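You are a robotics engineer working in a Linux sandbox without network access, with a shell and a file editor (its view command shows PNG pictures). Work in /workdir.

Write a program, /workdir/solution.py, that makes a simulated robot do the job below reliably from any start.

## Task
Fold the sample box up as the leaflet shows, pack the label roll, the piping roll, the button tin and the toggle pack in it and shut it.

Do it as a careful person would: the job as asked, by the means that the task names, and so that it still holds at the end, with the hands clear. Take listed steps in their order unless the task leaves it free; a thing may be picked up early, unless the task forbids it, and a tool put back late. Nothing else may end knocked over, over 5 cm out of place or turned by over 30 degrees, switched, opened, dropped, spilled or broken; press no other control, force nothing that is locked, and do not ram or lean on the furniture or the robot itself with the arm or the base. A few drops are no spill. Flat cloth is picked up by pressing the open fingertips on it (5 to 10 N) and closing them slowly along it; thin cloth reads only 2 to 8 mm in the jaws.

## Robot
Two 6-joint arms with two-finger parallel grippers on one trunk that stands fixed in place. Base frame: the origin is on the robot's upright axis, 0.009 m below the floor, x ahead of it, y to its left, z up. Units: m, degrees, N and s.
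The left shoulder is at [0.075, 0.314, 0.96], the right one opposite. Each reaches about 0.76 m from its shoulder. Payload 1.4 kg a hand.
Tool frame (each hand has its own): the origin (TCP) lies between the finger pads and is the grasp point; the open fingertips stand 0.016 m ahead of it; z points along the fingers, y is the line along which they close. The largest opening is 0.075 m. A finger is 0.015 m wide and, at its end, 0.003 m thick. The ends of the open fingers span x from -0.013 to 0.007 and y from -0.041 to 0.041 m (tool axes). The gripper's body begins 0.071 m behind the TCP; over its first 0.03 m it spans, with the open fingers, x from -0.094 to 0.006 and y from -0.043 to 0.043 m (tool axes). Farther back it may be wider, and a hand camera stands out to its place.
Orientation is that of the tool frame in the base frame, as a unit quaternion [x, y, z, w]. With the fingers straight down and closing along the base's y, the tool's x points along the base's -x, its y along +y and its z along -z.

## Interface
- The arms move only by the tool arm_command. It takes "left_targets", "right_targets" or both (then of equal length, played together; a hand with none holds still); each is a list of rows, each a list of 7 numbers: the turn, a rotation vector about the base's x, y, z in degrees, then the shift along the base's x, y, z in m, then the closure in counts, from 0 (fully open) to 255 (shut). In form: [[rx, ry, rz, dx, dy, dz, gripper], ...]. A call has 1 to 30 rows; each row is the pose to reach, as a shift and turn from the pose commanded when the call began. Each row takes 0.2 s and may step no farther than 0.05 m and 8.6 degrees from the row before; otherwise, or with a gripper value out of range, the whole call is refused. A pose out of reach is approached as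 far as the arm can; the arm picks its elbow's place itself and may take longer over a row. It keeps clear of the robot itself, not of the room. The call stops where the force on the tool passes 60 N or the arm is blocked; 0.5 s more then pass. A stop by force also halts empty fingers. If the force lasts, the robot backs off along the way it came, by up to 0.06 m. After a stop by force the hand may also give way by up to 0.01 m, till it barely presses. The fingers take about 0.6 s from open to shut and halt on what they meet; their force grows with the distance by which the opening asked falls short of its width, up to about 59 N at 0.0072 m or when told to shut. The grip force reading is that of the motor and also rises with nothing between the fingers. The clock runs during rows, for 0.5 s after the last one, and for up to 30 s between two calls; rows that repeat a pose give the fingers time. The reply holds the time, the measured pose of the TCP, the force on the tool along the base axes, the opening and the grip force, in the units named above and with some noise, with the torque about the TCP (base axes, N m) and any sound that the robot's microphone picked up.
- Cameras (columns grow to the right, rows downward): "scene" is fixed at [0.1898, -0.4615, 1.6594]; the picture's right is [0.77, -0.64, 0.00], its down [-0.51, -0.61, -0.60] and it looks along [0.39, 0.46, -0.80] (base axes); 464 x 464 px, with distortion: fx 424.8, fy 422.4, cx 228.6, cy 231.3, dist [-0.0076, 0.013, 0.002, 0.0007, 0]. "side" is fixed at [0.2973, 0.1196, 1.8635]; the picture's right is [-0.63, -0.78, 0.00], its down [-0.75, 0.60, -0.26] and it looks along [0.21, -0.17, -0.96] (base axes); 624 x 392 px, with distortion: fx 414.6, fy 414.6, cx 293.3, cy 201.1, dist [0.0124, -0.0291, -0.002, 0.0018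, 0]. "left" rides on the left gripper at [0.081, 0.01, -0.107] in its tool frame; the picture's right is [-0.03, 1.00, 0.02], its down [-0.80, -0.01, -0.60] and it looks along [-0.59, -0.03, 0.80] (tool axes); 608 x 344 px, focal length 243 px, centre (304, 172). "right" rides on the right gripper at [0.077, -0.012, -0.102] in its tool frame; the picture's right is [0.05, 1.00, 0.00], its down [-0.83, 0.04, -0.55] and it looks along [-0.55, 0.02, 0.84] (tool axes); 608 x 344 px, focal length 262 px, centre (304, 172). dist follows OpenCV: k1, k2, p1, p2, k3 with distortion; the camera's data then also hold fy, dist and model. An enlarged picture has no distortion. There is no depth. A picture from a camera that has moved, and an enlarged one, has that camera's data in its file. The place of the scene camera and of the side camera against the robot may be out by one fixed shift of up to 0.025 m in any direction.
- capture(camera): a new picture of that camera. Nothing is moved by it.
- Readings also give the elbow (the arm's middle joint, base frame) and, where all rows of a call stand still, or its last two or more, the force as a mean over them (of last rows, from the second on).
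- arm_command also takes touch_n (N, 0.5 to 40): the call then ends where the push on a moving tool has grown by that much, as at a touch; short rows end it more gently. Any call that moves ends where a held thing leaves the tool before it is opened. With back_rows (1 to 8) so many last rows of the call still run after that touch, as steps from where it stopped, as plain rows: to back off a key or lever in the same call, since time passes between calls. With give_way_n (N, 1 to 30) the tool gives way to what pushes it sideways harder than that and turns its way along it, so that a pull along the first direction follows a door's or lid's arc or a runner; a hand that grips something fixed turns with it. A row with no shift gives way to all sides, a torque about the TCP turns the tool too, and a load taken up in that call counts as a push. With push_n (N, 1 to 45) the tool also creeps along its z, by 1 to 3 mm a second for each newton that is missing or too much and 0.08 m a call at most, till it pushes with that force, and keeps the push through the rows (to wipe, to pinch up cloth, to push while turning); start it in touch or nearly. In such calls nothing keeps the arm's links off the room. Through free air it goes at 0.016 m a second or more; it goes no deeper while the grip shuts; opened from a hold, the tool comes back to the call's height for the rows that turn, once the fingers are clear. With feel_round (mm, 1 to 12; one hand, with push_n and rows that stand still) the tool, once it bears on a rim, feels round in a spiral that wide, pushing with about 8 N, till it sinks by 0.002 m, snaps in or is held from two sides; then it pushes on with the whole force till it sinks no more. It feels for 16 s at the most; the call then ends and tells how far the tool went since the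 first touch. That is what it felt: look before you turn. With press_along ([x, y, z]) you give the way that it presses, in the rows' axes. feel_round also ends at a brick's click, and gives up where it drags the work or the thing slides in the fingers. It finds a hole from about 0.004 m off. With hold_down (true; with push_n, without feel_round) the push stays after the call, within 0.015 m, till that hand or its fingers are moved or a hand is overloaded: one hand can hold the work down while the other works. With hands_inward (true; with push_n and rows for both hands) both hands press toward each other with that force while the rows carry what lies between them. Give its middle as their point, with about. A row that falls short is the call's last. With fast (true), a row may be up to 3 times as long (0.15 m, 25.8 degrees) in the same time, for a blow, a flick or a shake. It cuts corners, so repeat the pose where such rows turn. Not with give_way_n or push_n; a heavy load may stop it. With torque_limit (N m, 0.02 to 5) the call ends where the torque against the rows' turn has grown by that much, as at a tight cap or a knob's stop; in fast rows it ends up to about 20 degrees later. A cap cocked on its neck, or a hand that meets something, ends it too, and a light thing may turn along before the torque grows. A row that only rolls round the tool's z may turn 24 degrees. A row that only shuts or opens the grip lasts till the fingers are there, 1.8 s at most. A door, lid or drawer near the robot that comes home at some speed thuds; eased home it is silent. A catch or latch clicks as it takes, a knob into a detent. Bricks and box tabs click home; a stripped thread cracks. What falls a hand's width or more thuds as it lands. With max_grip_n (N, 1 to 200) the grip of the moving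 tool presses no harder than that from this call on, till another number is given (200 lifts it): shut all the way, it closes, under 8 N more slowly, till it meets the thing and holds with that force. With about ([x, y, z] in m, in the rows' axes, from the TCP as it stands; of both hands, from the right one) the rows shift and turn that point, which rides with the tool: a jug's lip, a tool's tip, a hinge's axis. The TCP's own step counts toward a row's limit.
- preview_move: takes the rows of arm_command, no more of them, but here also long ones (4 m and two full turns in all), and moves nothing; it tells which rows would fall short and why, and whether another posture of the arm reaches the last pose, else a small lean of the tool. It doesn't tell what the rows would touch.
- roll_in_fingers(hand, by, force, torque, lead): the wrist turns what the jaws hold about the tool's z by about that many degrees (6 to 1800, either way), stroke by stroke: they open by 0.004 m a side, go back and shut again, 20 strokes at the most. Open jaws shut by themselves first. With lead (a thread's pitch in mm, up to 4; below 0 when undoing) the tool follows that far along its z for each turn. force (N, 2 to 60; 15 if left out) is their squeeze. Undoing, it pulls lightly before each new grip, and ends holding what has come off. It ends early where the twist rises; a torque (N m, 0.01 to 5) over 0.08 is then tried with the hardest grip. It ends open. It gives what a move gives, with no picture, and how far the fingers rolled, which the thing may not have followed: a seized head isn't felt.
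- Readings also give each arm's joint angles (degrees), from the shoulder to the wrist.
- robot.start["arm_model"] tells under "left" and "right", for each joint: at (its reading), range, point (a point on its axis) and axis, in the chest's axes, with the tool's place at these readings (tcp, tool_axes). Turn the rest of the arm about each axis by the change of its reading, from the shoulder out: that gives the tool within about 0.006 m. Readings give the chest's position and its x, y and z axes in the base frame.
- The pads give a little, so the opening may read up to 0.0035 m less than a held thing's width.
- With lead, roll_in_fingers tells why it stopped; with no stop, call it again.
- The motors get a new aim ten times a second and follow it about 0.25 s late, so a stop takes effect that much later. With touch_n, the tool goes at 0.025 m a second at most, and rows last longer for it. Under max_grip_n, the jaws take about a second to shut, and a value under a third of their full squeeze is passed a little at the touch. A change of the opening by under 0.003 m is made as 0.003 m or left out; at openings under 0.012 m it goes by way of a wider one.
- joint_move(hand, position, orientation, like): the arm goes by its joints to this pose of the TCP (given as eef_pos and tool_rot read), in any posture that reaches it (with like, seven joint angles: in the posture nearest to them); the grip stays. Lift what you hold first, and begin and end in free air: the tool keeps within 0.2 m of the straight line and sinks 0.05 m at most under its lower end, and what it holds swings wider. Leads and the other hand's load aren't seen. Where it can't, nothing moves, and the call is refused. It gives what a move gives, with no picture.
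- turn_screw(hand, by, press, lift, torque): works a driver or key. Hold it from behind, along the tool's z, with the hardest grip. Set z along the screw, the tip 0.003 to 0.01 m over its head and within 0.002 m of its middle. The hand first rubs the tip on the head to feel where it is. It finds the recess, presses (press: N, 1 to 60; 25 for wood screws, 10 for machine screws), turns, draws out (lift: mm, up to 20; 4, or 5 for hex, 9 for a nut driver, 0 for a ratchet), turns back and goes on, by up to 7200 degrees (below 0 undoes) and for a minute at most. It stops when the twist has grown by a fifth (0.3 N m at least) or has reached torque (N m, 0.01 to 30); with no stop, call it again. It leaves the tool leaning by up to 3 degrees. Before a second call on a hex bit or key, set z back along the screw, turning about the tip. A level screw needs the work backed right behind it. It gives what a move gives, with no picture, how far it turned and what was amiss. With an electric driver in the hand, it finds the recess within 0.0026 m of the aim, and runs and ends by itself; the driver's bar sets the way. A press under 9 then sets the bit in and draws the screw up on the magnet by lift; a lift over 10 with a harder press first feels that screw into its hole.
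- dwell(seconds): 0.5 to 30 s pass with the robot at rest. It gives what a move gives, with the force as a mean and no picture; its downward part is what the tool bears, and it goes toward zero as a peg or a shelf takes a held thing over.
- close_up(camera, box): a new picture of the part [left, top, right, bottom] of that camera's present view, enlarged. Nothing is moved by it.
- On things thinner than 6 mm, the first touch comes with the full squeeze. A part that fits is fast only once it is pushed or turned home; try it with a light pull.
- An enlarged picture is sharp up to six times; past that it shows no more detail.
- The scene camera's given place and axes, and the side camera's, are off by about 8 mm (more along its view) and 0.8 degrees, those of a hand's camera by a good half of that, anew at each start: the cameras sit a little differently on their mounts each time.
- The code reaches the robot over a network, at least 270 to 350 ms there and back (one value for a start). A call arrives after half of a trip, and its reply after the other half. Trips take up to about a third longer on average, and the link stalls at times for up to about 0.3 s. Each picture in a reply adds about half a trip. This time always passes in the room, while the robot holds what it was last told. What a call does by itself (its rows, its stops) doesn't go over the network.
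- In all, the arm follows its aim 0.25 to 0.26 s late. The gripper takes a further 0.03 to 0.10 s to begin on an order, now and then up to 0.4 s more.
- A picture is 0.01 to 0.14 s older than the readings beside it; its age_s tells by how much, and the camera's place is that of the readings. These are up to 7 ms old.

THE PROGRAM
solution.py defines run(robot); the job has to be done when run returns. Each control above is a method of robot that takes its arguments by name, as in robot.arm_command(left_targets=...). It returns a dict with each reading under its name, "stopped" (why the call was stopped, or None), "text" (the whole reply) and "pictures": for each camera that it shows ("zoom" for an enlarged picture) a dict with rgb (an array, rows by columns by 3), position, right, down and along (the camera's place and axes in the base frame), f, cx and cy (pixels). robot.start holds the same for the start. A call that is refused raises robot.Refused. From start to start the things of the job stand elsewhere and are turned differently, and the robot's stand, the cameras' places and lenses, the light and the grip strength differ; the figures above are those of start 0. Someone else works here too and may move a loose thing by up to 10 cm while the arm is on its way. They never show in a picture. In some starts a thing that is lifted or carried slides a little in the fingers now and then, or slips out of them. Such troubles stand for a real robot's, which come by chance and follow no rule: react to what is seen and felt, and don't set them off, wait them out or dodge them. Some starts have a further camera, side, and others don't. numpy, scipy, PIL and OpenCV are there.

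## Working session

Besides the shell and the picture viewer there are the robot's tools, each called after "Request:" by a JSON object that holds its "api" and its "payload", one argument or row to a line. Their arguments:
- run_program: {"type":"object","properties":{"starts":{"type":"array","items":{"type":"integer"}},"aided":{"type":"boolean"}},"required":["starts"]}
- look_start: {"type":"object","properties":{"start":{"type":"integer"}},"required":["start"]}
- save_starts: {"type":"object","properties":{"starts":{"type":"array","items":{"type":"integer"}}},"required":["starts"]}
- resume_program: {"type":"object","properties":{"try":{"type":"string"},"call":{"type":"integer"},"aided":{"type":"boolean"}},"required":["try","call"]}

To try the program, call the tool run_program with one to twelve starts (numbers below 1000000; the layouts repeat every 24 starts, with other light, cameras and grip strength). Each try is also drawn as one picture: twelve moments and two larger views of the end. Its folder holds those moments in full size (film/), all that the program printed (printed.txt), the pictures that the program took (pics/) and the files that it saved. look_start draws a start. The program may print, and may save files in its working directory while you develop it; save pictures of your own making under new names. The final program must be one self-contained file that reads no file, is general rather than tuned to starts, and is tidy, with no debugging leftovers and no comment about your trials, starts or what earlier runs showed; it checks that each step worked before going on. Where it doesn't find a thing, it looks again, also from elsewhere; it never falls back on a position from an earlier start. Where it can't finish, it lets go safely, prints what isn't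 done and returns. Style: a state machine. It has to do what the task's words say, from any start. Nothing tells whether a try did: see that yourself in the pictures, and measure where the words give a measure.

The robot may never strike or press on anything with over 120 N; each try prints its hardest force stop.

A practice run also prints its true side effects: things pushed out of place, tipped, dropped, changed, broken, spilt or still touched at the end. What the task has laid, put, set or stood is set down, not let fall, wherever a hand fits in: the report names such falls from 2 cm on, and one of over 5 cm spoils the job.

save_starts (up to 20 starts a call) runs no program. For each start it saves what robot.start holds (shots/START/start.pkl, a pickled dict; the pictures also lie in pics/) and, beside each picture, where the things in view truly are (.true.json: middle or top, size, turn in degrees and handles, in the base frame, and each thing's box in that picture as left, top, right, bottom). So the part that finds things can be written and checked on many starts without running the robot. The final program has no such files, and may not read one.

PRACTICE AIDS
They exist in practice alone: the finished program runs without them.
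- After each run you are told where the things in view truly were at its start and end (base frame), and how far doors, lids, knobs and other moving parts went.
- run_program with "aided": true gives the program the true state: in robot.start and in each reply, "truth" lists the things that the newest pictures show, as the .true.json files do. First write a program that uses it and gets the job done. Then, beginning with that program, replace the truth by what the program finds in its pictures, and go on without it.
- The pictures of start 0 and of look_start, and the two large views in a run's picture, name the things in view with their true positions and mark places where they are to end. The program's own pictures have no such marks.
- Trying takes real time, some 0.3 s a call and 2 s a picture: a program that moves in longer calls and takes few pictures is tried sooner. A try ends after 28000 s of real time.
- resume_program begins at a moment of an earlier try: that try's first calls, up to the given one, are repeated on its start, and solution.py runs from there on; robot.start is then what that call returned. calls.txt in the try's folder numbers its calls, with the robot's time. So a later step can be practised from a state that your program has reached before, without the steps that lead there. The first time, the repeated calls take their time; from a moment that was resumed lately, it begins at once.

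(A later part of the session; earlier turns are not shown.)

```bash
cd /workdir && cat src/f_job.py
```

```text
# ---------------------------------------------------------------- where the fingers go, in the box frame

DIP, ROLL, PITCH = -3.5, 30, 45
FIRST_ROLLS = np.interp(range(56), [0, 5, 45, 55], [DIP, 6, 14, 24])  # slowly where a new crease gives
FLAT = 12  # a panel that rests lower than this has to be taken from the very table
SHOVES = 4, 8, 11  # tried in turn on a flat panel: a harder shove at its edge lifts better, but may slide the box
SPRING_BACK = 0.58  # the part of a bend that a crease keeps
END = {"front": -1, "back": 1}
EAR_BEND = {"front": 151, "back": 156}
LOCKED = {"front wall": 90, "wall top": 86, "inner wall": 93,
          **{f"{flank} {fold}": 89 for flank in FLANK for fold in ("side", "front ear")}}
SHUT = {"back wall": 87, "lid": 94, "flap": 86}
LID_REACH = 85  # how far from its crease the lid is pushed shut
AT_TUCK = 66  # the lid's angle while its flap is bent in


def crease_way(fold, facing, tilt, inset, roll, gap=WIDE, press=0, shove=0):
    """One fingertip stands inset from the fold's crease; the other lies outward of it, lifted by the roll."""
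    panel = PANELS[fold]
    target = way(vec(-inset, -16 * facing * abs(panel.outward[1]), HALF_CARD),
                 attitude(85 * facing, tilt, -facing * roll), gap, vec(-shove, 0, -press), vec(4, facing * gap / 2, 16))
    return framed(pose(panel.hinge, rot(bearing(*panel.outward[:2]) * Z)), target)


def plan_stroke(length, inset, angle, furthest):
    """The rolls and the openings of a stroke at a panel, and the angle that it should reach.

    The panel's edge clings to the outer finger and rolls along with it; the jaws close a little too much, which
    keeps up their squeeze. Once the panel is steep enough to slide along the finger, they push it right over.
    """
    rolls = np.linspace(0, ROLL, 15)
    excess = np.interp(rolls, [0, 22], [3, 6])
    slopes = np.degrees(np.arcsin(np.minimum(1, sin(angle) + inset * sin(rolls) / length)))
    tightest = inset * sin(furthest) / sin(furthest - rolls)
    gaps = np.maximum(inset * cos(rolls) + length * cos(slopes) - excess, tightest)
    if slopes[-1] < 68:
        return rolls, gaps, ROLL + slopes[-1] - 10
    return np.r_[rolls, [ROLL] * 5], np.r_[gaps, np.linspace(gaps[-1], tightest[-1], 5)], furthest


def crease_vantage(fold, facing, tilt, angle):
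    """From here the panel's edge shows against the table, in a place that tells its angle."""
    return raised(crease_way(fold, facing, tilt, np.interp(angle, [25, 80], [-15, 145]), 0), 65)


def crease_needs(hand, *stance):
    return {hand: [crease_way(*stance, *settings, press=30) for settings in ((20, -3, WIDE), (40, ROLL, 20))]
            + [crease_vantage(*stance, angle) for angle in (0, 90)]}


def ear_way(flank, end, angle, gap):
    """The fingers lie on both faces of an ear of a raised side."""
    sense, onward = FLANK[flank], END[end]
    reach, twist, first_tilt = (20, max(angle, 25), 0) if end == "front" else (27, angle, 18)
    tilt = np.interp(angle, [40, 75, 110, 145], [first_tilt, 11, 11, 0])
    return way(vec(88.5 * sense, 68.3 * onward, 22) + reach * vec(-sense * sin(angle), onward * cos(angle), 0),
               attitude(onward * (90 + sense * twist), tilt), gap)


def pitch_way(pitch):
    """The fingers lie on both faces of the left side, with the box pitched forward about its front crease."""
    hinge = PANELS["front wall"].hinge
    return framed(pose(hinge, rot(pitch * X)) @ pose(-hinge), way(vec(-87, -35, 8), attitude(90)))


def front_place(wall, top):
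    """Where to push the inner wall: close to the wall's top at first, so that the lower crease there gives first."""
    angles = wall, min(top, 85), max(top - 85, 0)
    under = folded("inner wall", vec(46, -169, -HALF_CARD), *angles) - vec(0, 4, 20)
    behind = folded("inner wall", vec(46, np.interp(top, [40, 90], [-149, -153]), -2.5), *angles)
    return under + np.clip((wall + top - 85) / 12, 0, 1) * (behind - under)


def front_way(wall, top, push=ZERO, heading=180, gap=0, lean=0):
    """The finger that will come down inside the box lies against the inner wall."""
    return way(front_place(wall, top), attitude(heading, 27, lean), gap, push, TIP - gap / 2 * Y)


def corner_way(wall, top, x, z, push=ZERO):
    """One finger lies against the inner wall and the other is at x and z, by the right side."""
    place = front_place(wall, top)
    span = vec(x - place[0], place[2] - z)
    return way(place, attitude(100, 27, bearing(*span)), norm(span), push, TIP + vec(-3, norm(span) / 2, 0))


def pinch_way(gap, height, press=0):
    """One finger lies on the outside of the front wall, the other this far inward of it."""
    return way(vec(46, gap - 74, height), attitude(180, 27), gap, -press * Z, TIP - gap / 2 * Y)


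def flap_way(wall, flap, gap, pull=0):
    """The fingers lie on both faces of the raised flap and keep the lid stretched."""
    return way(folded("flap", 264 * Y, wall, 0, flap), attitude(0, 27, wall + flap - 86), gap,
               rot(wall * X) @ vec(0, pull, 0.3 * pull))


def lid_way(wall, lid, reach, off=0):
    """The fingertips lie against the lid's outside, this far above its crease."""
    return way(folded("lid", vec(0, 118.3 + reach, -3.5), wall, lid) + off * Y,
               attitude(0, 10, -np.interp(wall + lid, [60, 120, 180], [62, 35, 30])), 0)


def clamp_way(lid, reach=62, off=0, push=ZERO):
    """One fingertip lies on the lid; the other is this far behind the back wall, so that the box cannot slide away."""
    place = folded("lid", vec(0, 118.3 + reach, -2.5), 90, lid)
    span = vec(73.5 + off, 36) - place[1:]
    gap = min(norm(span), WIDE)
    return way(place, attitude(0, 10, max(bearing(*span), -38)), gap, push, TIP - gap / 2 * Y)


def tuck_way(y, z, lean=30, push=ZERO):
    """The shut fingers come at the box from its front."""
    return way(vec(0, y, z), attitude(0, 5, lean), 0, push)


def packing_ways(hand, thing, column, tilt):
    """A thing's way over the wall to its place: the left hand fills the back row, the right hand the front row."""
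    if thing == "toggle pack":
        down, y, heading = (22, 28, 0) if hand == "left" else (-22, -22, 180)
    else:
        down, y, heading = (24, 37, -90) if hand == "left" else (-27, -17, 90)
    x, entry = 35.5 * column, (-145, down) if hand == "left" else (40, -125)
    axes = attitude(heading, np.clip(tilt, *((-9, -5) if heading == -90 else (-10, 25))))
    return [way(place, axes) for place in vec([*entry, 62], [x, down, 62], [x, down, 10], [x, y, 5.5])]


# ----------------------------------------------------------------------------------------- the job

STATES = ("survey", "clear_table", "fold_sides", "fold_ears", "fold_front", "fold_wings", "fold_flap", "raise_back",
          "pack", "shut")
MOST_ROUNDS, MOST_TROUBLES = 45, 8  # in any one state


class Job(Bench):
    """The state machine: each state does one piece of the work, or sees that it is done, and names the next."""

    def __init__(self, robot):
        super().__init__(robot)
        self.flat_strokes = Counter()

    def survey(self):
        """find the box and the things"""
        self.look_round()
        return "clear_table"

    def clear_table(self):
        """make room for the box"""
        ordered = sorted(THINGS, key=lambda thing: self.things[thing].place[1])
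        for hand, index in (("right", 0), ("right", 1), ("left", 3), ("left", 2)):
            if self.put_aside(hand, ordered[index]):
                return "clear_table"
        return "fold_sides"

    def fold_sides(self):
        """fold up the sides"""
        return "fold_sides" if self.crease_any(("right side", "left side"), 79, 146, LID_AWAY) else "fold_ears"

    def fold_ears(self):
        """fold in the ears"""
        holders, needs = {}, {}
        ends = {flank: [end for end in END if self.belief.angle(f"{flank} {end} ear") < 80] for flank in FLANK}
        for flank in filter(ends.get, FLANK):
            holder = holders[flank] = way(vec(-50 * FLANK[flank], 12, HALF_CARD), attitude(90, 3, -24 * FLANK[flank]), 0, -12 * Z)
            ways = [raised(ear_way(flank, end, angle, 5), height) for end in ends[flank]
                    for angle, height in ((0, 0), (0, 55), (25, 0), (50, 0), (86, 55), (120, 0), (EAR_BEND[end], 0))]
            needs[flank] = {OTHER[flank]: [holder, raised(holder, 80)], flank: ways,
                            "both": [{OTHER[flank]: holder, flank: target} for target in ways]}
        if not needs:
            return "fold_front"
        flank = max(needs, key=lambda flank: self.ease_of(needs[flank]))
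        if self.bring(needs[flank], LID_AWAY):
            self.hold(OTHER[flank], holders[flank])
            for end in ends[flank]:
                self.bend_ear(flank, end)
            self.arms.park(flank)
            self.visit(OTHER[flank], raised(holders[flank], 80))
        return "fold_ears"

    def fold_front(self):
        """fold up the front wall and roll it over the ears till its tabs click"""
        holder = way(vec(-87, 28, 22), attitude(90), 0, vec(0, -2, -20))
        presser = way(vec(-65, -67, 49), attitude(90, 4, -65), 0, -16 * Z)
        pitching = [pitch_way(pitch) for pitch in range(0, PITCH + 1, 3)]
        rolling = [front_way(90, 20), corner_way(87, 55, 87, 32), front_way(88, 95, gap=60, lean=10), pinch_way(34, 6)]
        needs = {"left": [holder, raised(holder, 70), presser, raised(pitching[0], 84), pitching[-1]],
                 "right": [shifted(front_way(20, 0), vec(0, -16, z)) for z in (0, 60)] + rolling,
                 "both": [{"left": holder, "right": target} for target in rolling]}
        if not self.bring(needs, LID_AWAY):
            return "fold_front"
        if self.belief.angle("front wall") < 17:
            self.press_front(pitching)
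            return "fold_front"
        self.arms.park("right")
        self.take("left", "left side", raised(holder, 0), 200)
        self.work({"left": [holder]})
        self.belief.expect("left side", 90, 2)
        self.arms.heard = ""
        self.tip_front()
        self.pinch_front()
        self.work({"left": [raised(holder, 0)]})
        self.arms.jaws("left", 25)
        self.work({"left": [shifted(holder, shift)._replace(gap=25) for shift in vec([-3, 0, 45], [-50, 0, 55])]})
        self.lock_front(presser)
        return "fold_wings"

    def fold_wings(self):
        """fold up the lid's wings"""
        return "fold_wings" if self.crease_any(("right wing", "left wing"), 92, 170, LID_NEAR) else "fold_flap"

    def fold_flap(self):
        """fold up the lid's flap"""
        return "fold_flap" if self.crease_any(("flap",), 58, 116, LID_LEFT) else "raise_back"

    def raise_back(self):
        """fold up the back wall"""
        belief = self.belief
        wall, lid = belief.angle("back wall"), belief.angle("lid")
        if wall > 38:
            return "pack"
        if wall < 10 and belief.angle("flap") < 48:
            return "fold_flap"
        holder = way(vec(0, 5, HALF_CARD), attitude(0, 10, 32), 0, -22 * Z)
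        lifter = [flap_way(0, 74, 0), flap_way(60, 70, 0), lid_way(25, 0, 85, 110), lid_way(94, 30, 25)]
        if self.bring({"right": [holder], "left": lifter}, LID_LEFT):
            self.hold("right", holder)
            if wall < 10:
                self.lift_lid()
            else:
                self.push_lid((wall + 20, lid + 22, 50), (94, lid + 22, 25))
                self.arms.wait(4)
                self.work({"left": [lid_way(step, lid + 15, 25, 10) for step in np.linspace(85, 50, 5)]}, step=8)
                self.work({"left": [lid_way(50, lid + 15, 25, 110), raised(lid_way(50, 15, 25, 140), 60)]})
            self.visit("right", shifted(holder, vec(0, -45, 85)))
            self.look("left")
        return "raise_back"

    def pack(self):
        """pack the things"""
        for thing, seen in list(self.things.items()):
            place = turned(seen.place - self.belief.mean[:2], -self.belief.mean[3])
            if outside_box(place, (80, 65)) < 0:
                self.packed.append(place)
                del self.things[thing]
        if not self.things:
            return "shut"
        hand, first = "left" if len(self.packed) < 2 else "right", len(self.packed) % 2 == 0
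        nearest = sorted(self.things, key=lambda thing: -SIDE[hand] * self.things[thing].place[1])
        thing = min(nearest[:1 + first], key=THINGS.index)
        needs = {each: [target for column in (1, -1) for target in packing_ways(each, THINGS[0], column, 4)]
                 + packing_ways(each, "toggle pack", -SIDE[each], 4) for each in SIDE}
        if not self.packed and not self.bring(needs, LID_ASLANT):
            return "pack"

        def room(column):
            place = apply(packing_ways(hand, thing, column, 0)[-1].tool, TIP)[:2]
            return min([40, *(norm(place - taken) for taken in self.packed)])

        column = -SIDE[hand] if thing == "toggle pack" else max((SIDE[hand], -SIDE[hand]), key=room)
        self.pack_thing(hand, thing, column)
        return "pack"

    def shut(self):
        """shut the lid"""
        wall, lid = self.belief.angle("back wall"), self.belief.angle("lid")
        if self.is_shut():
            return None
        stop, tucked = tuck_way(-77, 32), tuck_way(-55, 58, 14)
        needs = {"right": [stop, tuck_way(-100, 105), tucked], "both": [{"left": clamp_way(81), "right": tucked}],
                 "left": [lid_way(wall, lid, LID_REACH, 110), lid_way(90, 28, LID_REACH), clamp_way(90)]}
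        if self.bring(needs, LID_LEFT):
            self.visit_alone("right", shifted(stop, vec(0, -35, 45)))
            self.work({"right": [shifted(stop, -18 * Y), stop]}, step=12)
            self.push_lid((90, max(lid, 28), LID_REACH))
            self.lower_lid(max(lid, 28))
            self.tuck_flap()
            self.press_lid()
        return "shut"

    def crease_any(self, folds, enough, furthest, usual):
        """Works on one of these folds that does not yet rest at enough degrees. Tells whether there was one."""
        belief = self.belief
        folds = [fold for fold in folds if belief.angle(fold) < enough]
        if not folds:
            return False

        def merit(option, boxes=None):
            return min(self.ease_of(crease_needs(*option), boxes), 14) - abs(option[3] - 8) / 5

        options = list(product(SIDE, folds, (1, -1), (8, 0, 16, 24)))
        best = max(options, key=lambda option: merit(option) + belief.angle(option[1]) / 10 * (merit(option) > 0))
        if merit(best) < EASY:
            usual = usual if self.raised_sides() else vec(*usual[:2], belief.mean[3])
            best = max(options, key=lambda option: merit(option, self.boxes_at(usual)))
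            if not self.bring(crease_needs(*best), usual):
                return True
        self.crease(best[0], best[1:], furthest)
        return True

    def crease(self, hand, stance, furthest):
        """Bends a panel further up: one finger pins its neighbour down, the other takes its edge and rolls over."""
        arms, belief, fold = self.arms, self.belief, stance[0]
        vantage = crease_vantage(*stance, belief.angle(fold))
        if norm(change_between(arms.here(hand).tool, belief.box @ vantage.tool)) > 40:
            self.visit_alone(hand, vantage)
        panel, angle = PANELS[fold], np.clip(belief.angle(fold), 0, 90)
        if angle < FLAT:
            inset, dip, wide, press = 20, DIP, panel.length + 28, 36
            shove = SHOVES[self.flat_strokes[fold] % len(SHOVES)]
            self.flat_strokes[fold] += 1
        else:
            inset = min(68 - panel.length * cos(angle), 0.85 * panel.length * sin(furthest - ROLL) / sin(ROLL))
            dip, wide, press, shove = 0, WIDE, 27, SHOVES[0]

        def at(roll, gap=wide, force=0):
            return crease_way(*stance, inset, roll, gap, force, shove * (force == press))

        self.work({hand: [raised(at(0), height) for height in (60, panel.length * sin(angle) + 12)]})
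        self.work({hand: [at(dip + 1), at(dip + 1, wide, 4)]}, step=6)
        inset = (panel.hinge - apply(inv(belief.box) @ arms.here(hand).tool, at(0).point)) @ panel.outward
        belief.loosen(4, 2)
        if angle < FLAT:
            rolls, gap = FIRST_ROLLS, panel.length + inset
            belief.expect(fold, SPRING_BACK * (angle + rolls[-1] + 5), 8)
            stroke = [at(roll, gap, press)._replace(gap=panel.length + 7) for roll in rolls]
            self.work({hand: [at(dip, wide, press)]})
            self.work({hand: stroke[:1]}, rest=4, max_grip_n=18)
        else:
            rolls, gaps, reached = plan_stroke(panel.length, inset, angle, furthest)
            belief.expect(fold, SPRING_BACK * reached, 10)
            stroke, gap = [at(*step, press) for step in zip(rolls, gaps)], gaps[-1]
            self.work({hand: [at(dip, step, press) for step in (wide, *np.arange(gaps[0], wide - 2, 3.5)[::-1])]})
        self.work({hand: stroke})
        arms.wait(5)
        opening = [at(rolls[-1], *step) for step in np.linspace((gap, press - 1), (WIDE, 15), 7)]
        self.work({hand: [*opening, at(rolls[-1] - 4, WIDE), raised(at(10, WIDE), 25), raised(at(0, WIDE), 60),
                          crease_vantage(*stance, belief.angle(fold))]}, max_grip_n=200)
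        self.look(hand)

    def bend_ear(self, flank, end):
        """Twists an ear far enough inward, loosely between the fingers, for it to spring back square."""
        arms, hand, fold, furthest = self.arms, flank, f"{flank} {end} ear", EAR_BEND[end]
        angle = self.belief.angle(fold)

        def sweep(start, finish):
            return [ear_way(flank, end, step, 5) for step in np.linspace(start, finish, 9)]

        self.visit(hand, raised(ear_way(flank, end, angle, 40), 55))
        self.work({hand: [ear_way(flank, end, angle, 40)]}, step=12)
        taken = max(angle, 25 * (end == "front"))
        self.work({hand: [ear_way(flank, end, *step) for step in np.linspace((angle, 40), (taken, 5), 6)]
                   + sweep(taken, furthest)})
        gripped = 1 < arms.jaws(hand, 0, 15) < 6
        arms.wait(4)
        arms.jaws(hand, 5)
        off = ear_way(flank, end, 86, 30)
        self.work({hand: [*sweep(furthest, 86), off, off, raised(off, 55)]})
        if not gripped:
            raise Trouble(f"the {fold} is not between the fingers")
        self.belief.expect(fold, SPRING_BACK * furthest, 2)
        self.belief.loosen(2, 2)

    def press_front(self, pitching):
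        """Pitches the box forward by a side, so that the table starts the front wall's fold."""
        self.arms.park("right")
        self.take("left", "left side", pitching[0], 50)
        self.belief.expect("front wall", SPRING_BACK * PITCH - 4, 6)
        self.belief.loosen(6, 3)
        self.work({"left": [grip._replace(push=-5 * Z) for grip in pitching]})
        self.arms.wait(4)
        self.work({"left": pitching[::-1]})
        self.release("left", pitching[0])

    def tip_front(self):
        """Raises the front wall and tips its top in over the ears, which lie low enough only under upright sides."""
        arms, belief = self.arms, self.belief
        wall, top = belief.angle("front wall"), belief.angle("wall top") + belief.angle("inner wall")
        start = front_way(wall, top, Y)
        self.visit("right", shifted(start, vec(0, -16, 60)))
        for fold in ("front wall", "wall top", "inner wall"):
            belief.expect(fold, 45, 14)
        self.work({"right": [shifted(start, -16 * Y), start]}, step=10)
        rising = np.linspace((wall, top), (89, max(top, 12)), 14)
        self.work({"right": [front_way(*angles, 2 * Y) for angles in rising]}, step=5, rest=8)
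        arms.follow(self.on_box({"right": [front_way(90, angle) for angle in (28, 42, 54, 62, 62)]}), 7)
        light = vec(0, 1.5, -1.5)
        self.work({"right": [front_way(87, 55, light, heading) for heading in range(180, 99, -20)]}, step=6)
        self.work({"right": [corner_way(87, 55, x, z, light) for x, z in ((70, 68), (120, 68), (113, 34), (98, 32))]})
        self.work({"right": [corner_way(87, 55, 87, 32, light - 1.5 * X)]}, rest=4)
        arms.follow(self.on_box({"right": [corner_way(89, angle, 87, 28) for angle in (65, 78, 90, 100, 100)]}), 7)
        if self.tip_height("right") > 55:
            raise Trouble("the wall's top does not go down")

    def pinch_front(self):
        """Changes fingers on the inner wall, pushes it down and pinches it against the front wall."""
        arms, push = self.arms, vec(0, 0.5, -4.5)
        self.work({"right": [corner_way(89, 95, 102, z, push) for z in (32, 63)]})
        self.work({"right": [corner_way(89, 95, x, z, push) for x, z in np.linspace((102, 63), (47, 48.3), 7)]})
        self.work({"right": [front_way(89, 95, push, 100, gap, 13) for gap in (0, 15, 30, 45, 60)]})
        self.work({"right": [front_way(89, 95, push, heading, 60, 13) for heading in range(120, 181, 20)]})
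        self.work({"right": [front_way(89, 95, push, gap=60)]})
        arms.follow(self.on_box({"right": [front_way(89, angle, gap=58) for angle in (110, 122, 130, 130, 130)]}), 14)
        if self.tip_height("right") > 43:
            raise Trouble("the inner wall does not go down")
        self.work({"right": [pinch_way(40, 30, 6), pinch_way(32, 22, 8)]}, step=6)
        arms.follow(self.on_box({"right": [pinch_way(*step) for step in ((29, 14), (27, 7), (26, 7))]}), 16)
        self.work({"right": [pinch_way(gap, 7, 3) for gap in (24, 20, 16, 12, 9)]})
        arms.jaws("right", 0)

    def lock_front(self, presser):
        """Presses on the wall's top and eases the pinch, so that the tabs drop into their slots."""
        arms, belief, aside = self.arms, self.belief, shifted(presser, vec(-60, 25, 25))
        self.work({"left": [aside, shifted(presser, vec(-15, 0, 15))]})
        self.work({"left": [raised(presser, 8), presser._replace(push=-2 * Z), presser]}, step=6, rest=4)
        for gap in (13, 0) * 5:
            if "click" not in arms.heard:
                arms.jaws("right", gap)
        arms.jaws("right", WIDE)
        self.work({"left": [raised(presser, 0), raised(presser, 15), aside]})
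        arms.go({"right": [raised(arms.here("right"), 90)]})
        belief.loosen(5, 3)
        if "click" not in arms.heard:
            raise Trouble("the front wall's tabs did not click")
        belief.lock(LOCKED)
        self.look("right")

    def lift_lid(self):
        """Lifts the stretched lid by its flap, so that the back wall keeps off the table."""
        arms, flap = self.arms, self.belief.angle("flap")
        self.take("left", "flap", flap_way(0, flap, AJAR), 20)
        self.belief.expect("back wall", 25, 8)
        self.belief.expect("lid", 2, 4)
        self.work({"left": [flap_way(wall, flap - wall / 6, 0, min(4, wall / 6)) for wall in np.linspace(0, 60, 21)]})
        arms.wait(4)
        self.work({"left": [flap_way(wall, flap - 5, 0) for wall in (52, 44, 36)]})
        arms.jaws("left", 40)
        self.work({"left": [shifted(flap_way(36, flap, 40), vec(0, -15, 50)), way(vec(0, 300, 170), attitude(0, 10, -30))]})

    def push_lid(self, *stages):
        """Gets under the lid near its end and pushes it up through stages: the wall's angle, the lid's, and the reach."""
        wall, lid = self.belief.angle("back wall"), self.belief.angle("lid")
        start = wall, lid, max(stages[0][2], np.interp(wall + lid, [40, 65], [85, 35]))
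        self.visit("left", raised(lid_way(*start, 110), 40))
        self.work({"left": [lid_way(*start, off) for off in (110, 25)]})
        self.belief.expect("back wall", 48, 10)
        self.belief.expect("lid", SPRING_BACK * stages[-1][1], 10)
        for stage in stages:
            self.arms.follow(self.on_box({"left": [lid_way(*step) for step in np.linspace(start, stage, 6)]}), 10)
            start = stage

    def lower_lid(self, lid):
        """Brings the lid down till its flap hangs over the front wall, and looks at it with the other hand."""
        belief = self.belief
        self.work({"left": [clamp_way(lid, LID_REACH, 10, -Y)]}, step=6)
        lowering = [clamp_way(*step, 10) for step in np.linspace((lid, LID_REACH), (AT_TUCK, 62), 7)]
        self.arms.follow(self.on_box({"left": lowering}), 10)
        self.work({"left": [lowering[-1]._replace(push=vec(0, -0.5, -2.7))]})
        self.work({"right": [tuck_way(-105, 45), tuck_way(-100, 105)]})
        belief.loosen(4, 1)
        belief.expect("back wall", 89, 2)
        belief.expect("lid", AT_TUCK - 1, 5)
        belief.unsettle(["flap"], 5)
        self.look("right")

    def tuck_flap(self):
        """Presses the lid down, harder by degrees, while the other hand bends its flap in behind the front wall."""
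        self.work({"left": [clamp_way(AT_TUCK - 2, push=vec(0, -1, -2.2))]}, step=4)
        self.work({"right": [tuck_way(-100, 65, 14)]}, step=12)
        bending = [tuck_way(y, z, 14) for y, z in ((-88, 65), (-78, 63), (-70, 61), (-64, 59), (-60, 58))]
        self.arms.follow(self.on_box({"left": [clamp_way(AT_TUCK)] * len(bending), "right": bending}), 9)
        for press in range(4, 14):
            lid = min(81, np.interp(self.lid_height(), [49, 81], [90, 60]) + 5)
            self.work({"left": [clamp_way(lid, push=vec(0, -1, -press))],
                       "right": [tuck_way(-58, 56, np.interp(lid, [72, 81], [14, 27]), vec(0, 1.5, 1))]})
            if self.lid_height() < 64:
                break
        self.arms.go({"left": [self.arms.here("left", -3 * Z)]}, rest=3)
        self.work({"right": [tuck_way(-80, 65), tuck_way(-130, 90)]}, step=8)
        if self.lid_height() > 68:
            raise Trouble("the flap does not go in")

    def press_lid(self):
        """Presses the lid home, and looks whether it stays there."""
        belief, home = self.belief, clamp_way(91, 66, 3)
        self.work({"left": [home._replace(push=-4 * Z), home._replace(push=-13 * Z)]}, step=3)
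        self.arms.wait(6)
        self.work({"left": [home, raised(home, 30), shifted(lid_way(90, 91, LID_REACH), vec(0, 110, 60))]}, step=12)
        self.arms.wait(3)
        belief.loosen(4, 2)
        for fold, angle in SHUT.items():
            belief.expect(fold, angle, 4)
        for hand in SIDE:
            if not belief.see_box(self.view(hand)):
                for fold in SHUT:
                    belief.expect(fold, 65, 28)
                self.look(hand)
        if not self.is_shut():
            raise Trouble("the lid does not stay down")

    def lid_height(self):
        """The height of the fingertip that lies on the lid."""
        return self.tip_height("left", self.arms.aim["left"].point)

    def is_shut(self):
        return self.belief.angle("back wall") > 80 and self.belief.angle("back wall") + self.belief.angle("lid") > 174

    def pack_thing(self, hand, thing, column):
        """Takes a thing to its place in the box, going there and back close by the shoulder to clear the lid."""
        arms, belief = self.arms, self.belief
        bypass = way(vec(290, 300 * SIDE[hand], belief.table + 45), attitude(0, -5))
        tilt = self.pick(hand, thing, -7 if hand == "left" and thing != "toggle pack" else 4)
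        path = packing_ways(hand, thing, column, tilt)
        for target in (bypass, framed(belief.box, path[0])):
            self.convey(hand, thing, target)
        with suppress(Trouble):
            self.look(OTHER[hand])
        self.put(hand, thing, self.on_box({hand: path})[hand])
        self.work({hand: [raised(path[1], 15), raised(path[0], 20)]})
        belief.loosen(3, 2)
        self.look(hand)
        arms.travel(hand, raised(bypass, 30))

    def recover(self):
        """Gets the hands out of whatever they were at, and finds the box afresh."""
        self.let_go()
        if self.desk is not None:
            self.find_box()


def run(robot):
    job, state, upset = Job(robot), STATES[0], False
    rounds, troubles = Counter(), Counter()
    while state and rounds[state] < MOST_ROUNDS and troubles[state] < MOST_TROUBLES:
        rounds[state] += 1
        try:
            if upset:
                job.recover()
            state, upset = getattr(job, state)(), False
        except (Trouble, robot.Refused) as trouble:
            print(f"While trying to {getattr(job, state).__doc__}: {trouble}.")
            troubles[state] += 1
            upset = True
    job.let_go()
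    for undone in STATES[STATES.index(state):] if state else ():
        print(f"Not done: {getattr(job, undone).__doc__}.")
```

```bash
cd /workdir && cat src/e_bench.py
```

```text
# ----------------------------------------------------------------------------------- handling things

# Where the box is best worked on: x, y, yaw.
LID_AWAY, LID_ASLANT, LID_LEFT, LID_NEAR = vec([410, 30, -90], [400, 0, -50], [390, -50, 0], [480, 20, 50])
WORK_CENTRE, WORK_WIDTH = vec(430, 30), 660
EASY, AJAR = 5, 40
EMPTY = 8  # the jaws hold no thing where they close further
ALIKE = 0.53  # the least likeness that tells a thing from the others


class Bench:
    """Looks at the table, and moves the box and the things to where the hands can work on them."""

    def __init__(self, robot):
        self.belief = Belief()
        self.arms = Arms(robot, self.belief)
        self.desk, self.calibrated = None, set()
        self.things, self.taken_at, self.packed = {}, {}, []

    def view(self, hand):
        view = self.arms.view(hand)
        if hand not in self.calibrated and self.arms.gap(hand) > 70:
            if self.belief.see_fingertips(view, self.arms.gap(hand)):
                self.calibrated.add(hand)
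        return view

    def view_from(self, hand, x, y, height, heading, tilt, lean=0):
        """A view from a place that is given for the left hand, and mirrored for the right one."""
        side = SIDE[hand]
        self.arms.travel(hand, way(vec(x, side * y, self.belief.table + height),
                                   attitude(side * heading, tilt, side * lean), 0 if hand in self.calibrated else WIDE))
        return self.view(hand)

    def look_round(self):
        """Finds the box, the table's edges, the leaflet's stand and the things."""
        arms, belief, views, found = self.arms, self.belief, [], 0
        for hand in sorted(SIDE, key=lambda hand: -SIDE[hand] * arms.read(hand)[1, 3]):
            arms.park(hand)
        for hand in SIDE:
            for spot in ((290, 130, 190, -15, -8), (400, 150, 110, -30, 20, -30), (370, 80, 110, 0, 25, 25)):
                views.append(self.view_from(hand, *spot))
                found += found and belief.see_box(views[-1]) or belief.see_box(views[-1], search=True)
            for spot in ((410, 280, 170, -90, -15), (350, 200, 170, 65, -10), (270, 370, 185, 0, -12)):
                views.append(self.view_from(hand, *spot))
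                found += found and belief.see_box(views[-1])
        if found < 6:
            self.belief = arms.belief = Belief()
            self.calibrated.clear()
            raise Trouble("the box is not to be seen")
        self.desk = Desk(belief, views)
        self.things = {thing: self.spot(thing, views) for thing in THINGS}

    def spot(self, thing, views):
        """Where on the whole table the views show the thing."""
        places = grid((430, 0), (330, 660), 3)
        allowed = np.minimum(self.desk.support(places), self.desk.clearance(places)) > 10
        seen = sight(self.belief, views, thing, places, allowed)
        if seen.likeness < ALIKE:
            raise Trouble(f"the {thing} is not to be seen")
        return seen

    def look(self, hand):
        """Finds the box from where the hand is, trusting less and less that it is as it was."""
        view, belief = self.view(hand), self.belief
        belief.unsettle([flank + " side" for flank in FLANK], 4)
        if belief.see_box(view):
            return
        for shift, turn, search in ((8, 3, False), (40, 12, True)):
            belief.unsettle(FOLDS, 5)
            belief.loosen(shift, turn)
            if belief.see_box(view, search):
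                return
        raise Trouble("the box is not where it was")

    def find_box(self):
        """Looks for the box from high up, with either hand."""
        self.belief.loosen(15, 6)
        self.belief.unsettle(FOLDS, 5)
        found = False
        for hand in SIDE:
            view = self.view_from(hand, 270, 160, 215, -25, -8)
            found = self.belief.see_box(view) or self.belief.see_box(view, search=True) or found
            self.arms.park(hand)
            if not found:
                self.belief.loosen(50, 20)
        if not found:
            raise Trouble("the box is not to be seen")

    def let_go(self):
        """Puts back a thing that is held, and draws both hands off the work, as far as they are able to."""
        arms, mishaps = self.arms, (Trouble, self.arms.robot.Refused)
        for hand in SIDE:
            with suppress(*mishaps):
                arms.go({hand: [arms.here(hand)]})
        for hand in sorted(SIDE, key=lambda hand: -arms.read(hand)[2, 3]):
            with suppress(*mishaps):
                if hand in self.taken_at and arms.gap(hand) > EMPTY:
                    arms.travel(hand, raised(self.taken_at[hand], 30), 65)
                    arms.go({hand: [self.taken_at[hand]]}, step=10)
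                self.taken_at.pop(hand, None)
                here = arms.here(hand)
                if self.tip_height(hand) < 150:
                    arms.jaws(hand, min(WIDE, arms.gap(hand) + 30 * (arms.gap(hand) > 1)))
                    with suppress(Trouble):
                        arms.go({hand: [shifted(here, -65 * here.tool[:3, 2])]}, step=15)
                arms.park(hand, 215 if self.belief.angle("back wall") > 10 else 90)

    def on_box(self, paths):
        return {hand: [framed(self.belief.box, target) for target in path] for hand, path in paths.items()}

    def work(self, paths, **options):
        """Goes through way points that are given in the box frame."""
        self.arms.go(self.on_box(paths), **options)

    def tip_height(self, hand, point=TIP):
        return apply(inv(self.belief.box) @ self.arms.here(hand).tool, point)[2]

    def visit(self, hand, target):
        """Takes the hand to a way point in the box frame and looks from there."""
        for _ in range(3):
            self.arms.travel(hand, framed(self.belief.box, target))
            self.look(hand)
            if norm(change_between(self.arms.here(hand).tool, self.belief.box @ target.tool)) < 25:
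                return
        raise Trouble(f"the {hand} hand does not get to the box")

    def visit_alone(self, hand, target):
        self.arms.park(OTHER[hand])
        self.visit(hand, target)

    def hold(self, hand, target):
        """Pins the box down with the fingertips."""
        self.visit_alone(hand, raised(target, 70))
        self.work({hand: [raised(target, 15), target._replace(push=-3 * Z)]}, step=12)
        self.arms.go({hand: [self.arms.here(hand, target.push)]})

    def take(self, hand, fold, grip, force=25):
        """Takes a raised panel by its faces, coming down along them."""
        along = grip.tool[:3, 2]
        self.visit(hand, shifted(grip, along / along[2] * (78 - apply(grip.tool, TIP)[2]))._replace(gap=AJAR))
        self.work({hand: [grip._replace(gap=AJAR)]}, step=12)
        if not 1 < self.arms.jaws(hand, 0, force) < 7:
            self.belief.unsettle([fold], 25)
            raise Trouble(f"the {fold} is not between the fingers")

    def release(self, hand, grip):
        self.arms.jaws(hand, max(AJAR, self.arms.aim[hand].gap))
        self.visit(hand, raised(grip, 92 - apply(grip.tool, TIP)[2]))

    def ease(self, hand, target, frames=np.eye(4)):
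        """The hand's room at a way point: degrees to a joint's stop, or as much for 3 mm to an obstacle.

        A hand that presses down needs the table under both fingers, and is commanded nearer to the robot's body.
        One that presses hard is steady only near its shoulder, and while its wrist is hardly twisted.
        """
        tools, press = frames @ target.tool, max(0, -target.push[2])
        corners = HAND_CORNERS @ np.swapaxes(tools[..., :3, :3], -1, -2) + tools[..., None, :3, 3]
        places = corners[..., :2]
        free = np.min([self.desk.clearance(places), norm(places - SHOULDER[hand][:2], axis=-1) - 85,
                       outside_box(corners[..., ::2] - press * vec(1.5, 2.5), BODY) - BODY_MARGIN], (0, -1))
        if press:
            free = np.minimum(free, self.desk.support(places[..., :2, :]).min(-1))
        if press > 25:
            free = np.min([free, 75 - 1.5 * abs(joints_for(hand, tools)[..., 5]),
                           485 - norm(tools[..., :2, 3] - SHOULDER[hand][:2], axis=-1)], 0)
        return np.minimum(slack(hand, tools), free / 3)

    def ease_of(self, needs, boxes=None):
        """The least room on the way points, given in the box frame, of the left hand, the right hand and both at once."""
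        boxes = self.belief.box if boxes is None else boxes
        rooms = [self.ease(hand, target, boxes) for hand in SIDE for target in needs.get(hand, ())]
        rooms += [space_between(*(boxes @ pair[hand].tool for hand in SIDE)) / 3 - 9 for pair in needs.get("both", ())]
        return np.min(rooms, 0)

    def apart(self, places, but=None):
        """How far places lie from the things on the table, but for one."""
        return np.min([np.full(places.shape[:-1], 100), *(norm(places - seen.place, axis=-1) - THING_RADIUS
                                                          for thing, seen in self.things.items() if thing != but)], 0)

    def crowding(self, states):
        """By how much the box, at each x, y and yaw, comes too near to other things or to the table's edge."""
        outline = edge_points(panel_poses(np.eye(4), self.belief.mean[4:]), slice(None, None, 10))[:, :2]
        places = states[..., None, :2] + turned(outline, states[..., 2:])
        free = np.min([self.desk.clearance(places), places[..., 0] - 90, self.apart(places)], (0, -1))
        footing = PANELS["floor"].outline[:, :2] * (1 if len(self.packed) == len(THINGS) else 0.2)
        support = self.desk.support(states[..., None, :2] + turned(footing, states[..., 2:])).min(-1)
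        return np.maximum(0, 25 - free) + np.maximum(0, 30 - support)

    def boxes_at(self, states):
        return flat_pose(states[..., 0], states[..., 1], self.belief.mean[2], states[..., 2])

    def bring(self, needs, usual):
        """Moves the box, unless the hands can reach these way points where it is. Tells whether they can."""
        def comfort(states):
            return np.minimum(self.ease_of(needs, self.boxes_at(states)), 14) - self.crowding(states) / 2

        goal = optimise(lambda states: comfort(states) - norm((states - usual) / [60, 60, 20], axis=-1),
                        usual, vec(110, 150, 40 if self.raised_sides() else 0), 150)
        now = self.belief.mean[Belief.PLANAR]
        if comfort(now) > min(EASY, comfort(goal) - 3) and abs(wrap(now[2] - goal[2])) < 35:
            return True
        self.carry(self.route(now, goal))
        return False

    def route(self, start, goal):
        """The states through which the box gets to the goal, swerving round what is in its way."""
        parts = np.linspace(0, 1, 17)[:, None]

        def routes(swerves, end):
            return start + parts * (end - start) + swerves[..., None, :] * np.sqrt(4 * parts * (1 - parts))

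        def merit(states):
            astray = np.maximum(0, norm(states[..., :2] - WORK_CENTRE, axis=-1) - 100).sum(-1)
            return -self.crowding(states).sum(-1) - (norm(np.diff(states, axis=-2), axis=-1).sum(-1) + astray) / 10

        turn = wrap(goal[2] - start[2])
        ends = [vec(*goal[:2], start[2] + by) for by in (turn - 360, turn, turn + 360) if abs(by) < 220]
        return max((routes(optimise(lambda swerves: merit(routes(swerves, end)), ZERO, vec(100, 150, 20), 30), end)
                    for end in ends), key=merit)

    def raised_sides(self):
        return [flank for flank in FLANK if self.belief.angle(flank + " side") > 55]

    def carry(self, route):
        """Slides the box as far along the route as one grip allows: by a raised side, else by pressing on it."""
        arms, belief, boxes, sides = self.arms, self.belief, self.boxes_at(route), self.raised_sides()
        if not sides:
            grips = product(SIDE, [vec(0, y, HALF_CARD) for y in (40, 90)], range(-90, 270, 45), (-12, 0, 12, 25))
        elif belief.angle("back wall") < 10:
            grips = product(SIDE, [vec(88 * FLANK[side], 0, 22) for side in sides], (-90, 90), (-12, 0, 12, 25, 34))
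        else:
            grips = product(["right"], [vec(87 * FLANK[side], -40, 28) for side in sides], [90], (0, 12, 25))
        options = []
        for hand, place, heading, tilt in grips:
            grip = way(place, attitude(heading, tilt))
            room = np.minimum.accumulate(self.ease(hand, grip, boxes))
            count = np.count_nonzero(room > EASY)
            if count > 1:
                options.append(((tilt < 30, count, room[count - 1] - abs(tilt) / 3), count, hand, grip))
        if not options:
            raise Trouble("the box cannot be moved")
        _, count, hand, grip = max(options, key=lambda option: option[0])

        arms.park(OTHER[hand])
        if sides:
            push = -Z
            self.take(hand, "right side" if grip.tool[0, 3] > 0 else "left side", grip)
        else:
            push = 4 * unit(boxes[-1, :3, 3] - boxes[0, :3, 3]) - 8 * Z
            self.hold(hand, grip._replace(gap=WIDE, push=-8 * Z))
        belief.mean[Belief.PLANAR] = route[count - 1]
        belief.loosen(8, 4)
        for side in sides:
            belief.expect(side + " side", belief.angle(side + " side"), 2)
        arms.go({hand: [framed(box, grip)._replace(push=push) for box in boxes[1:count]]}, step=15)
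        self.release(hand, grip)

    def grasp_for(self, hand, thing, liked_tilt=4):
        """The way point at which the hand best takes the thing, its tilt and its merit."""
        _, place, yaw = self.things[thing]
        straight, options = bearing(*place - SHOULDER[hand][:2]), []
        headings = yaw + vec(0, 180) if thing == "toggle pack" else straight + np.arange(-90, 91, 30)
        for heading, tilt in product(headings, range(-24, 41, 8)):
            grasp = way(vec(*place, self.belief.table + 5), attitude(heading, tilt), WIDE)
            fingers = apply(grasp.tool, vec([-10, -42, 10], [-10, 42, 10]))[:, :2]
            room = min(self.ease(hand, grasp), 14, self.apart(fingers, thing).min())
            options.append((grasp, tilt, room - abs(tilt - liked_tilt) / 3 - abs(wrap(heading - straight)) / 40))
        return max(options, key=lambda option: option[2])

    def find(self, hand, thing):
        """Takes the hand right above the thing, wherever that has got to."""
        for _ in range(4):
            known = self.things[thing].place
            self.arms.travel(hand, raised(self.grasp_for(hand, thing)[0], 50), 55)
            seen = sight(self.belief, [self.view(hand)], thing, grid(known, (150, 150), 3))
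            if seen.likeness > 0.35 and norm(seen.place - known) < 20:
                self.things[thing] = seen
                return
            self.things[thing] = seen if seen.likeness > ALIKE else self.spot(thing, [
                self.view_from(hand, 300, 370, 185, heading, -12) for heading in (-35, 35)])
        raise Trouble(f"the {hand} hand does not get to the {thing}")

    def pick(self, hand, thing, liked_tilt=4):
        """Takes the thing, with the fingertips just clear of the table, and gives the hand's tilt."""
        arms, (widest, force) = self.arms, (47, 5) if thing == "toggle pack" else (56, 7)
        arms.park(OTHER[hand])
        self.find(hand, thing)
        grasp, tilt, _ = self.grasp_for(hand, thing, liked_tilt)
        arms.go({hand: [raised(grasp, 28), raised(grasp, -1)]}, step=10)
        self.taken_at[hand] = grasp._replace(gap=None)
        arms.jaws(hand, 0, force)
        for _ in range(3):
            arms.go({hand: [raised(arms.here(hand), 2)]})
            if arms.jaws(hand, 0, force) <= widest:
                break
        if not EMPTY < arms.gap(hand) <= widest:
            raise Trouble(f"the {thing} is not between the fingers")
        return tilt

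    def check_grip(self, hand, thing):
        if self.arms.gap(hand) < EMPTY:
            place = apply(self.belief.true_pose(hand, self.arms.stopped_at[hand]), TIP)[:2]
            self.things[thing] = self.things[thing]._replace(place=place)
            raise Trouble(f"the {thing} slipped out of the fingers")

    def convey(self, hand, thing, target):
        """Carries the thing low over the table to a way point."""
        self.arms.stopped_at = {hand: self.arms.read(hand)}
        self.arms.travel(hand, target, 36, 20)
        self.check_grip(hand, thing)

    def put(self, hand, thing, path):
        """Sets the thing down at the end of the path and looks where it lies."""
        arms = self.arms
        self.convey(hand, thing, path[0])
        arms.go({hand: [*path[1:], path[-1]._replace(push=-2 * Z)]}, step=10)
        self.check_grip(hand, thing)
        arms.jaws(hand, 62 if "roll" in thing else arms.gap(hand) + 11)
        del self.taken_at[hand]
        place = apply(path[-1].tool, TIP)[:2]
        self.things[thing] = Sighting(1, place, bearing(*path[-1].tool[:2, 0]))
        arms.go({hand: [arms.here(hand), raised(arms.here(hand), 55)]}, step=15)
        seen = sight(self.belief, [self.view(hand)], thing, grid(place, (150, 150), 3))
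        if seen.likeness > ALIKE:
            self.things[thing] = seen

    def parking_merit(self, hand, thing, places, tilts):
        """How well places suit the thing: out of the box's way, on the table, apart from the rest and in reach."""
        headings = bearing(*(places - SHOULDER[hand][:2]).T)
        frames = flat_pose(*places.T, self.belief.table + 5, headings)
        room = np.min([self.ease(hand, way(ZERO, attitude(0, tilt)), frames) for tilt in tilts], 0)
        apart = self.apart(places, thing)
        return np.minimum(0, [2 * (room - 12), self.desk.support(places) - 50, (apart - 65) / 2, 520 - places[..., 0],
                              (SIDE[hand] * (places[..., 1] - WORK_CENTRE[1]) - WORK_WIDTH / 2) / 3]).sum(0)

    def put_aside(self, hand, thing):
        """Moves the thing out of the box's way, if it has to be. Tells whether it had to."""
        start, tilt = self.things[thing].place, self.grasp_for(hand, thing)[1]

        def best_place():
            return optimise(lambda places: self.parking_merit(hand, thing, places, (4, tilt))
                            - norm(places - start, axis=-1) / 50, vec(380, 400 * SIDE[hand]), vec(170, 150), 100)

        now, then = self.parking_merit(hand, thing, vec(start, best_place()), (np.clip(tilt, -8, 16),))
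        if now > then - 12:
            return False
        tilt = self.pick(hand, thing)
        place = best_place()
        target = way(vec(*place, self.belief.table + 5), attitude(bearing(*place - SHOULDER[hand][:2]), tilt))
        self.put(hand, thing, [raised(target, 30), target])
        return True
```

```bash
cd /workdir && cat src/d_motion.py; cat build; cat sm
```

```text
# ------------------------------------------------------------------------------------------ moving

Way = namedtuple("Way", "tool gap push point")
Way.__doc__ = "A true pose of the tool, its opening (None: as it is) and the force that a point of it exerts."
FLEX = vec(0.1, 0.135, 0.11, 0, 0, 0)  # how much each link bends unseen, as a part of what its joint gives
MOST_LEAD = 12.5  # by which a joint's command may lie beyond the joint


def way(place, axes, gap=None, push=ZERO, point=TIP):
    """The way point that puts a point of the tool at a place."""
    return Way(pose(place - axes @ point, axes), gap, push, point)


def framed(frame, target):
    return target._replace(tool=frame @ target.tool, push=frame[:3, :3] @ target.push)


def shifted(target, shift):
    return target._replace(tool=pose(shift) @ target.tool, push=ZERO)


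def raised(target, height):
    return shifted(target, height * Z)


def giving(hand, joints, target):
    """How far each joint gives under the way point's force."""
    angles = np.degrees(levers(hand, joints, target.point) @ target.push / JOINT_STIFFNESS)
    return angles / max(1, abs(angles).max() / MOST_LEAD)


class Arms:
    """Moves the soft arms along true poses, allowing for joint friction and for the forces wanted."""

    def __init__(self, robot, belief):
        self.robot, self.belief = robot, belief
        self.reply = robot.start
        self.command = {hand: self.read(hand) for hand in SIDE}
        self.aim = {hand: Way(self.read(hand), WIDE, ZERO, TIP) for hand in SIDE}
        self.heard, self.stopped_at = "", {}

    def call(self, control, **arguments):
        reply = getattr(self.robot, control)(**arguments)
        self.heard += "".join(line for line in reply["text"].splitlines() if "heard" in line)
        if "left_eef_pos" in reply:
            self.reply = reply
        return reply

    def read(self, hand):
        axes = Rotation.from_quat(self.reply[hand + "_tool_rot"]).as_matrix()
        return pose(1000 * vec(*self.reply[hand + "_eef_pos"]), axes)

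    def gap(self, hand):
        return 1000 * self.reply[hand + "_finger_gap"]

    def unbent(self, hand):
        """What the hand would read where it is, if its load did not bend the links."""
        joints = joints_for(hand, self.read(hand))
        return chain(hand, joints - FLEX * giving(hand, joints, self.aim[hand]))[0]

    def here(self, hand, push=ZERO):
        """The way point at which the hand is now."""
        return Way(self.belief.true_pose(hand, self.unbent(hand)), None, push, self.aim[hand].point)

    def view(self, hand):
        return View(hand, self.call("capture", camera=hand)["pictures"][hand], self.read(hand))

    def wait(self, seconds):
        self.call("dwell", seconds=seconds)

    def jaws(self, hand, gap, force=200):
        """Opens or shuts the jaws on the spot and gives the opening that they come to."""
        self.aim[hand] = self.aim[hand]._replace(gap=gap)
        self.play([{hand: (self.command[hand], gap)}], max_grip_n=force)
        return self.gap(hand)

    def go(self, paths, step=25, turn=5, rest=1, **options):
        """Takes each hand through its way points; two hands keep time with each other."""
        aims = {hand: [self.aim[hand]] for hand in paths}
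        for targets in zip(*paths.values()):
            legs = {}
            for hand, target in zip(paths, targets):
                start = aims[hand][-1]
                tool = self.belief.reading_for(hand, target.tool)
                legs[hand] = start, target._replace(tool=tool, gap=start.gap if target.gap is None else target.gap)
            count = max(max(strides(start.tool, end.tool, step, turn), int(norm(end.push - start.push) / 2.5))
                        for start, end in legs.values())
            for (hand, (start, end)), part in product(legs.items(), np.arange(1, count + 1) / count):
                aims[hand].append(Way(blend(start.tool, end.tool, part), start.gap + part * (end.gap - start.gap),
                                      start.push + part * (end.push - start.push), end.point))
        commands = [self.commands_for(hand, path[1:]) for hand, path in aims.items()]
        rows = [dict(zip(aims, row)) for row in zip(*commands)]
        self.aim.update({hand: path[-1] for hand, path in aims.items()})
        self.play(rows + rows[-1:] * rest, **options)

    def follow(self, paths, limit):
        """Goes through way points against a load, of up to limit, that it learns from how the hands lag."""
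        for targets in zip(*paths.values()):
            pushed = {}
            for hand, target in zip(paths, targets):
                aim, read = self.aim[hand], self.unbent(hand)
                arms = levers(hand, joints_for(hand, read), aim.point)
                give = 1000 * arms.T @ (arms / JOINT_STIFFNESS[:, None])
                push = aim.push + 0.7 * np.linalg.solve(give, apply(aim.tool, aim.point) - apply(read, aim.point))
                pushed[hand] = [target._replace(push=push * limit / max(limit, norm(push)))]
            self.go(pushed, step=6)

    def commands_for(self, hand, aims):
        """The commands under which the joints come to these aims against their friction and the load."""
        commands, last, sense = [], joints_for(hand, self.read(hand)), np.zeros(6)
        least = min(0, slack(hand, self.aim[hand].tool), slack(hand, self.read(hand))) - 2
        for aim in aims:
            if slack(hand, aim.tool) < least:
                raise Trouble(f"the {hand} hand cannot reach its work")
            joints = joints_for(hand, aim.tool)
            load = giving(hand, joints, aim)
            joints += FLEX * load
            moved = abs(joints - last) > 0.1
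            sense[moved], last[moved] = np.sign(joints - last)[moved], joints[moved]
            friction = vec(0.3, 0.3, 0.62, 0.5, 0.55, 0.5)
            friction += abs(weight_torques(hand, joints)) * vec(0, 0.11, 0, 0.4, 0, 0)
            lead = sense * friction + load - vec(0, 0.17, 0.13, 0, 0, 0)
            commands.append((chain(hand, np.clip(joints + lead, *JOINT_RANGE))[0], aim.gap))
        return commands

    def play(self, rows, **options):
        """Sends rows of commanded poses and openings, and takes them up again after a stop."""
        stops = 0
        pressing = {hand: (self.command[hand], aim.gap) for hand, aim in self.aim.items() if aim.push.any()}
        while rows:
            rows = self.divided(rows, *((15, 3) if stops else (49, 7.5)))
            targets = {hand + "_targets": [self.row(hand, *row[hand]) for row in rows[:30]] for hand in rows[0]}
            reply = self.call("arm_command", **targets, **options)
            if not reply["stopped"] and "out of reach" not in reply["text"]:
                self.command.update({hand: tool for hand, (tool, _) in rows[:30][-1].items()})
                rows = rows[30:]
                continue
            stops += 1
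            self.stopped_at = {hand: self.read(hand) for hand in SIDE}
            for hand in SIDE:
                self.settle(hand)
            if stops > 3 or "out of reach" in reply["text"]:
                self.aim.update({hand: Way(self.read(hand), self.aim[hand].gap, ZERO, TIP) for hand in SIDE})
                raise Trouble("an arm could not follow its path")
            done = next((int(word) for word in reply["stopped"].split() if word.isdigit()), 1)
            rows = [{**pressing, **row} for row in rows[min(done, len(rows)) - 1:]]

    def divided(self, rows, step, turn):
        result, last = [], dict(self.command)
        for row in rows:
            count = max(strides(last[hand], tool, step, turn) for hand, (tool, _) in row.items())
            result += [{hand: (blend(last[hand], tool, part), gap) for hand, (tool, gap) in row.items()}
                       for part in np.arange(1, count + 1) / count]
            last = {hand: tool for hand, (tool, _) in row.items()}
        return result

    def row(self, hand, tool, gap):
        change = change_between(self.command[hand], tool)
        return np.r_[change[3:], change[:3] / 1000, 255 * np.clip(1 - gap / WIDE, 0, 1)].tolist()

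    def settle(self, hand):
        """Makes the pose that the hand reads its commanded one."""
        tool = self.command[hand] = self.read(hand)
        with suppress(self.robot.Refused):
            self.call("joint_move", hand=hand, position=(tool[:3, 3] / 1000).tolist(),
                      orientation=Rotation.from_matrix(tool[:3, :3]).as_quat().tolist(),
                      like=self.reply[hand + "_joint angles"])

    def travel(self, hand, target, height=75, step=40):
        """Goes to a way point with the fingertips at least this high over the table on the way."""
        if not self.aim[hand].push.any() and strides(self.read(hand), self.aim[hand].tool, 10, 3) > 1:
            self.settle(hand)
        start = self.here(hand)
        ends = [raised(end, max(0, self.belief.table + height - apply(end.tool, TIP)[2])) for end in (start, target)]
        lowest = min(end.tool[2, 3] for end in ends)
        tools = [chain(hand, joints)[0] for joints in np.linspace(*[joints_for(hand, end.tool) for end in ends], 7)]
        swing = [raised(target._replace(tool=tool), max(0, lowest - tool[2, 3])) for tool in tools[1:]]
        self.go({hand: [start, ends[0], *swing, target]}, step=step, turn=7)

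    def park(self, hand, height=90):
        spot = way(vec(270, 370 * SIDE[hand], self.belief.table + 185), attitude(-12 * SIDE[hand], -3))
        if norm(change_between(self.here(hand).tool, spot.tool)) > 25:
            self.travel(hand, spot, height)


#!/bin/sh
# ./build final | ./build "dict-args e.g. resume='054_start2/state26',ticks=3,until='x',fails=0,state='y'"
cd /workdir; cat src/[a-f]_*.py > solution.py; [ "$1" = final ] || { cat src/z_dev.py src/z_exp.py; echo "CFG=dict($1)"; } >> solution.py; python3 -m py_compile solution.py
#!/usr/bin/env python3
# ./sm NNN : one short summary per start of that run
import sys,glob,re
for f in sorted(glob.glob('/workdir/runs/%s*/log.txt'%sys.argv[1]),key=lambda f:int(re.search(r'start(\d+)',f)[1])):
    out=[];last=None;st=None;L=open(f).read().split('\n')
    for l in L:
        w=l.split()
        if not w: continue
        if w[0]=='==' and w[1]!=st: st=w[1];out.append('|%s@%s'%(st.replace('fold_',''),w[2]))
        elif 'STROKE' in l:
            k=w[2][0]+':'+''.join(x[0] for x in w[3:-3])+w[-2]
            out.append(w[-1] if k==last else k+' '+w[-1]);last=k
        elif w[0]=='TROUBLE': out.append('!(%s)'%l[8:60].replace('the ',''))
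        elif 'MISS' in l: out.append('miss'+w[0])
        elif 'Error' in l: out.append(l[:80])
        elif 'blocked' in l or 'force on' in l or 'leant' in l or 'left the' in l or 'thud' in l: out.append('stop'+w[0])
    print(f.split('/')[3],*out,[l for l in L if l.startswith('==')][-1].split()[-1])
```

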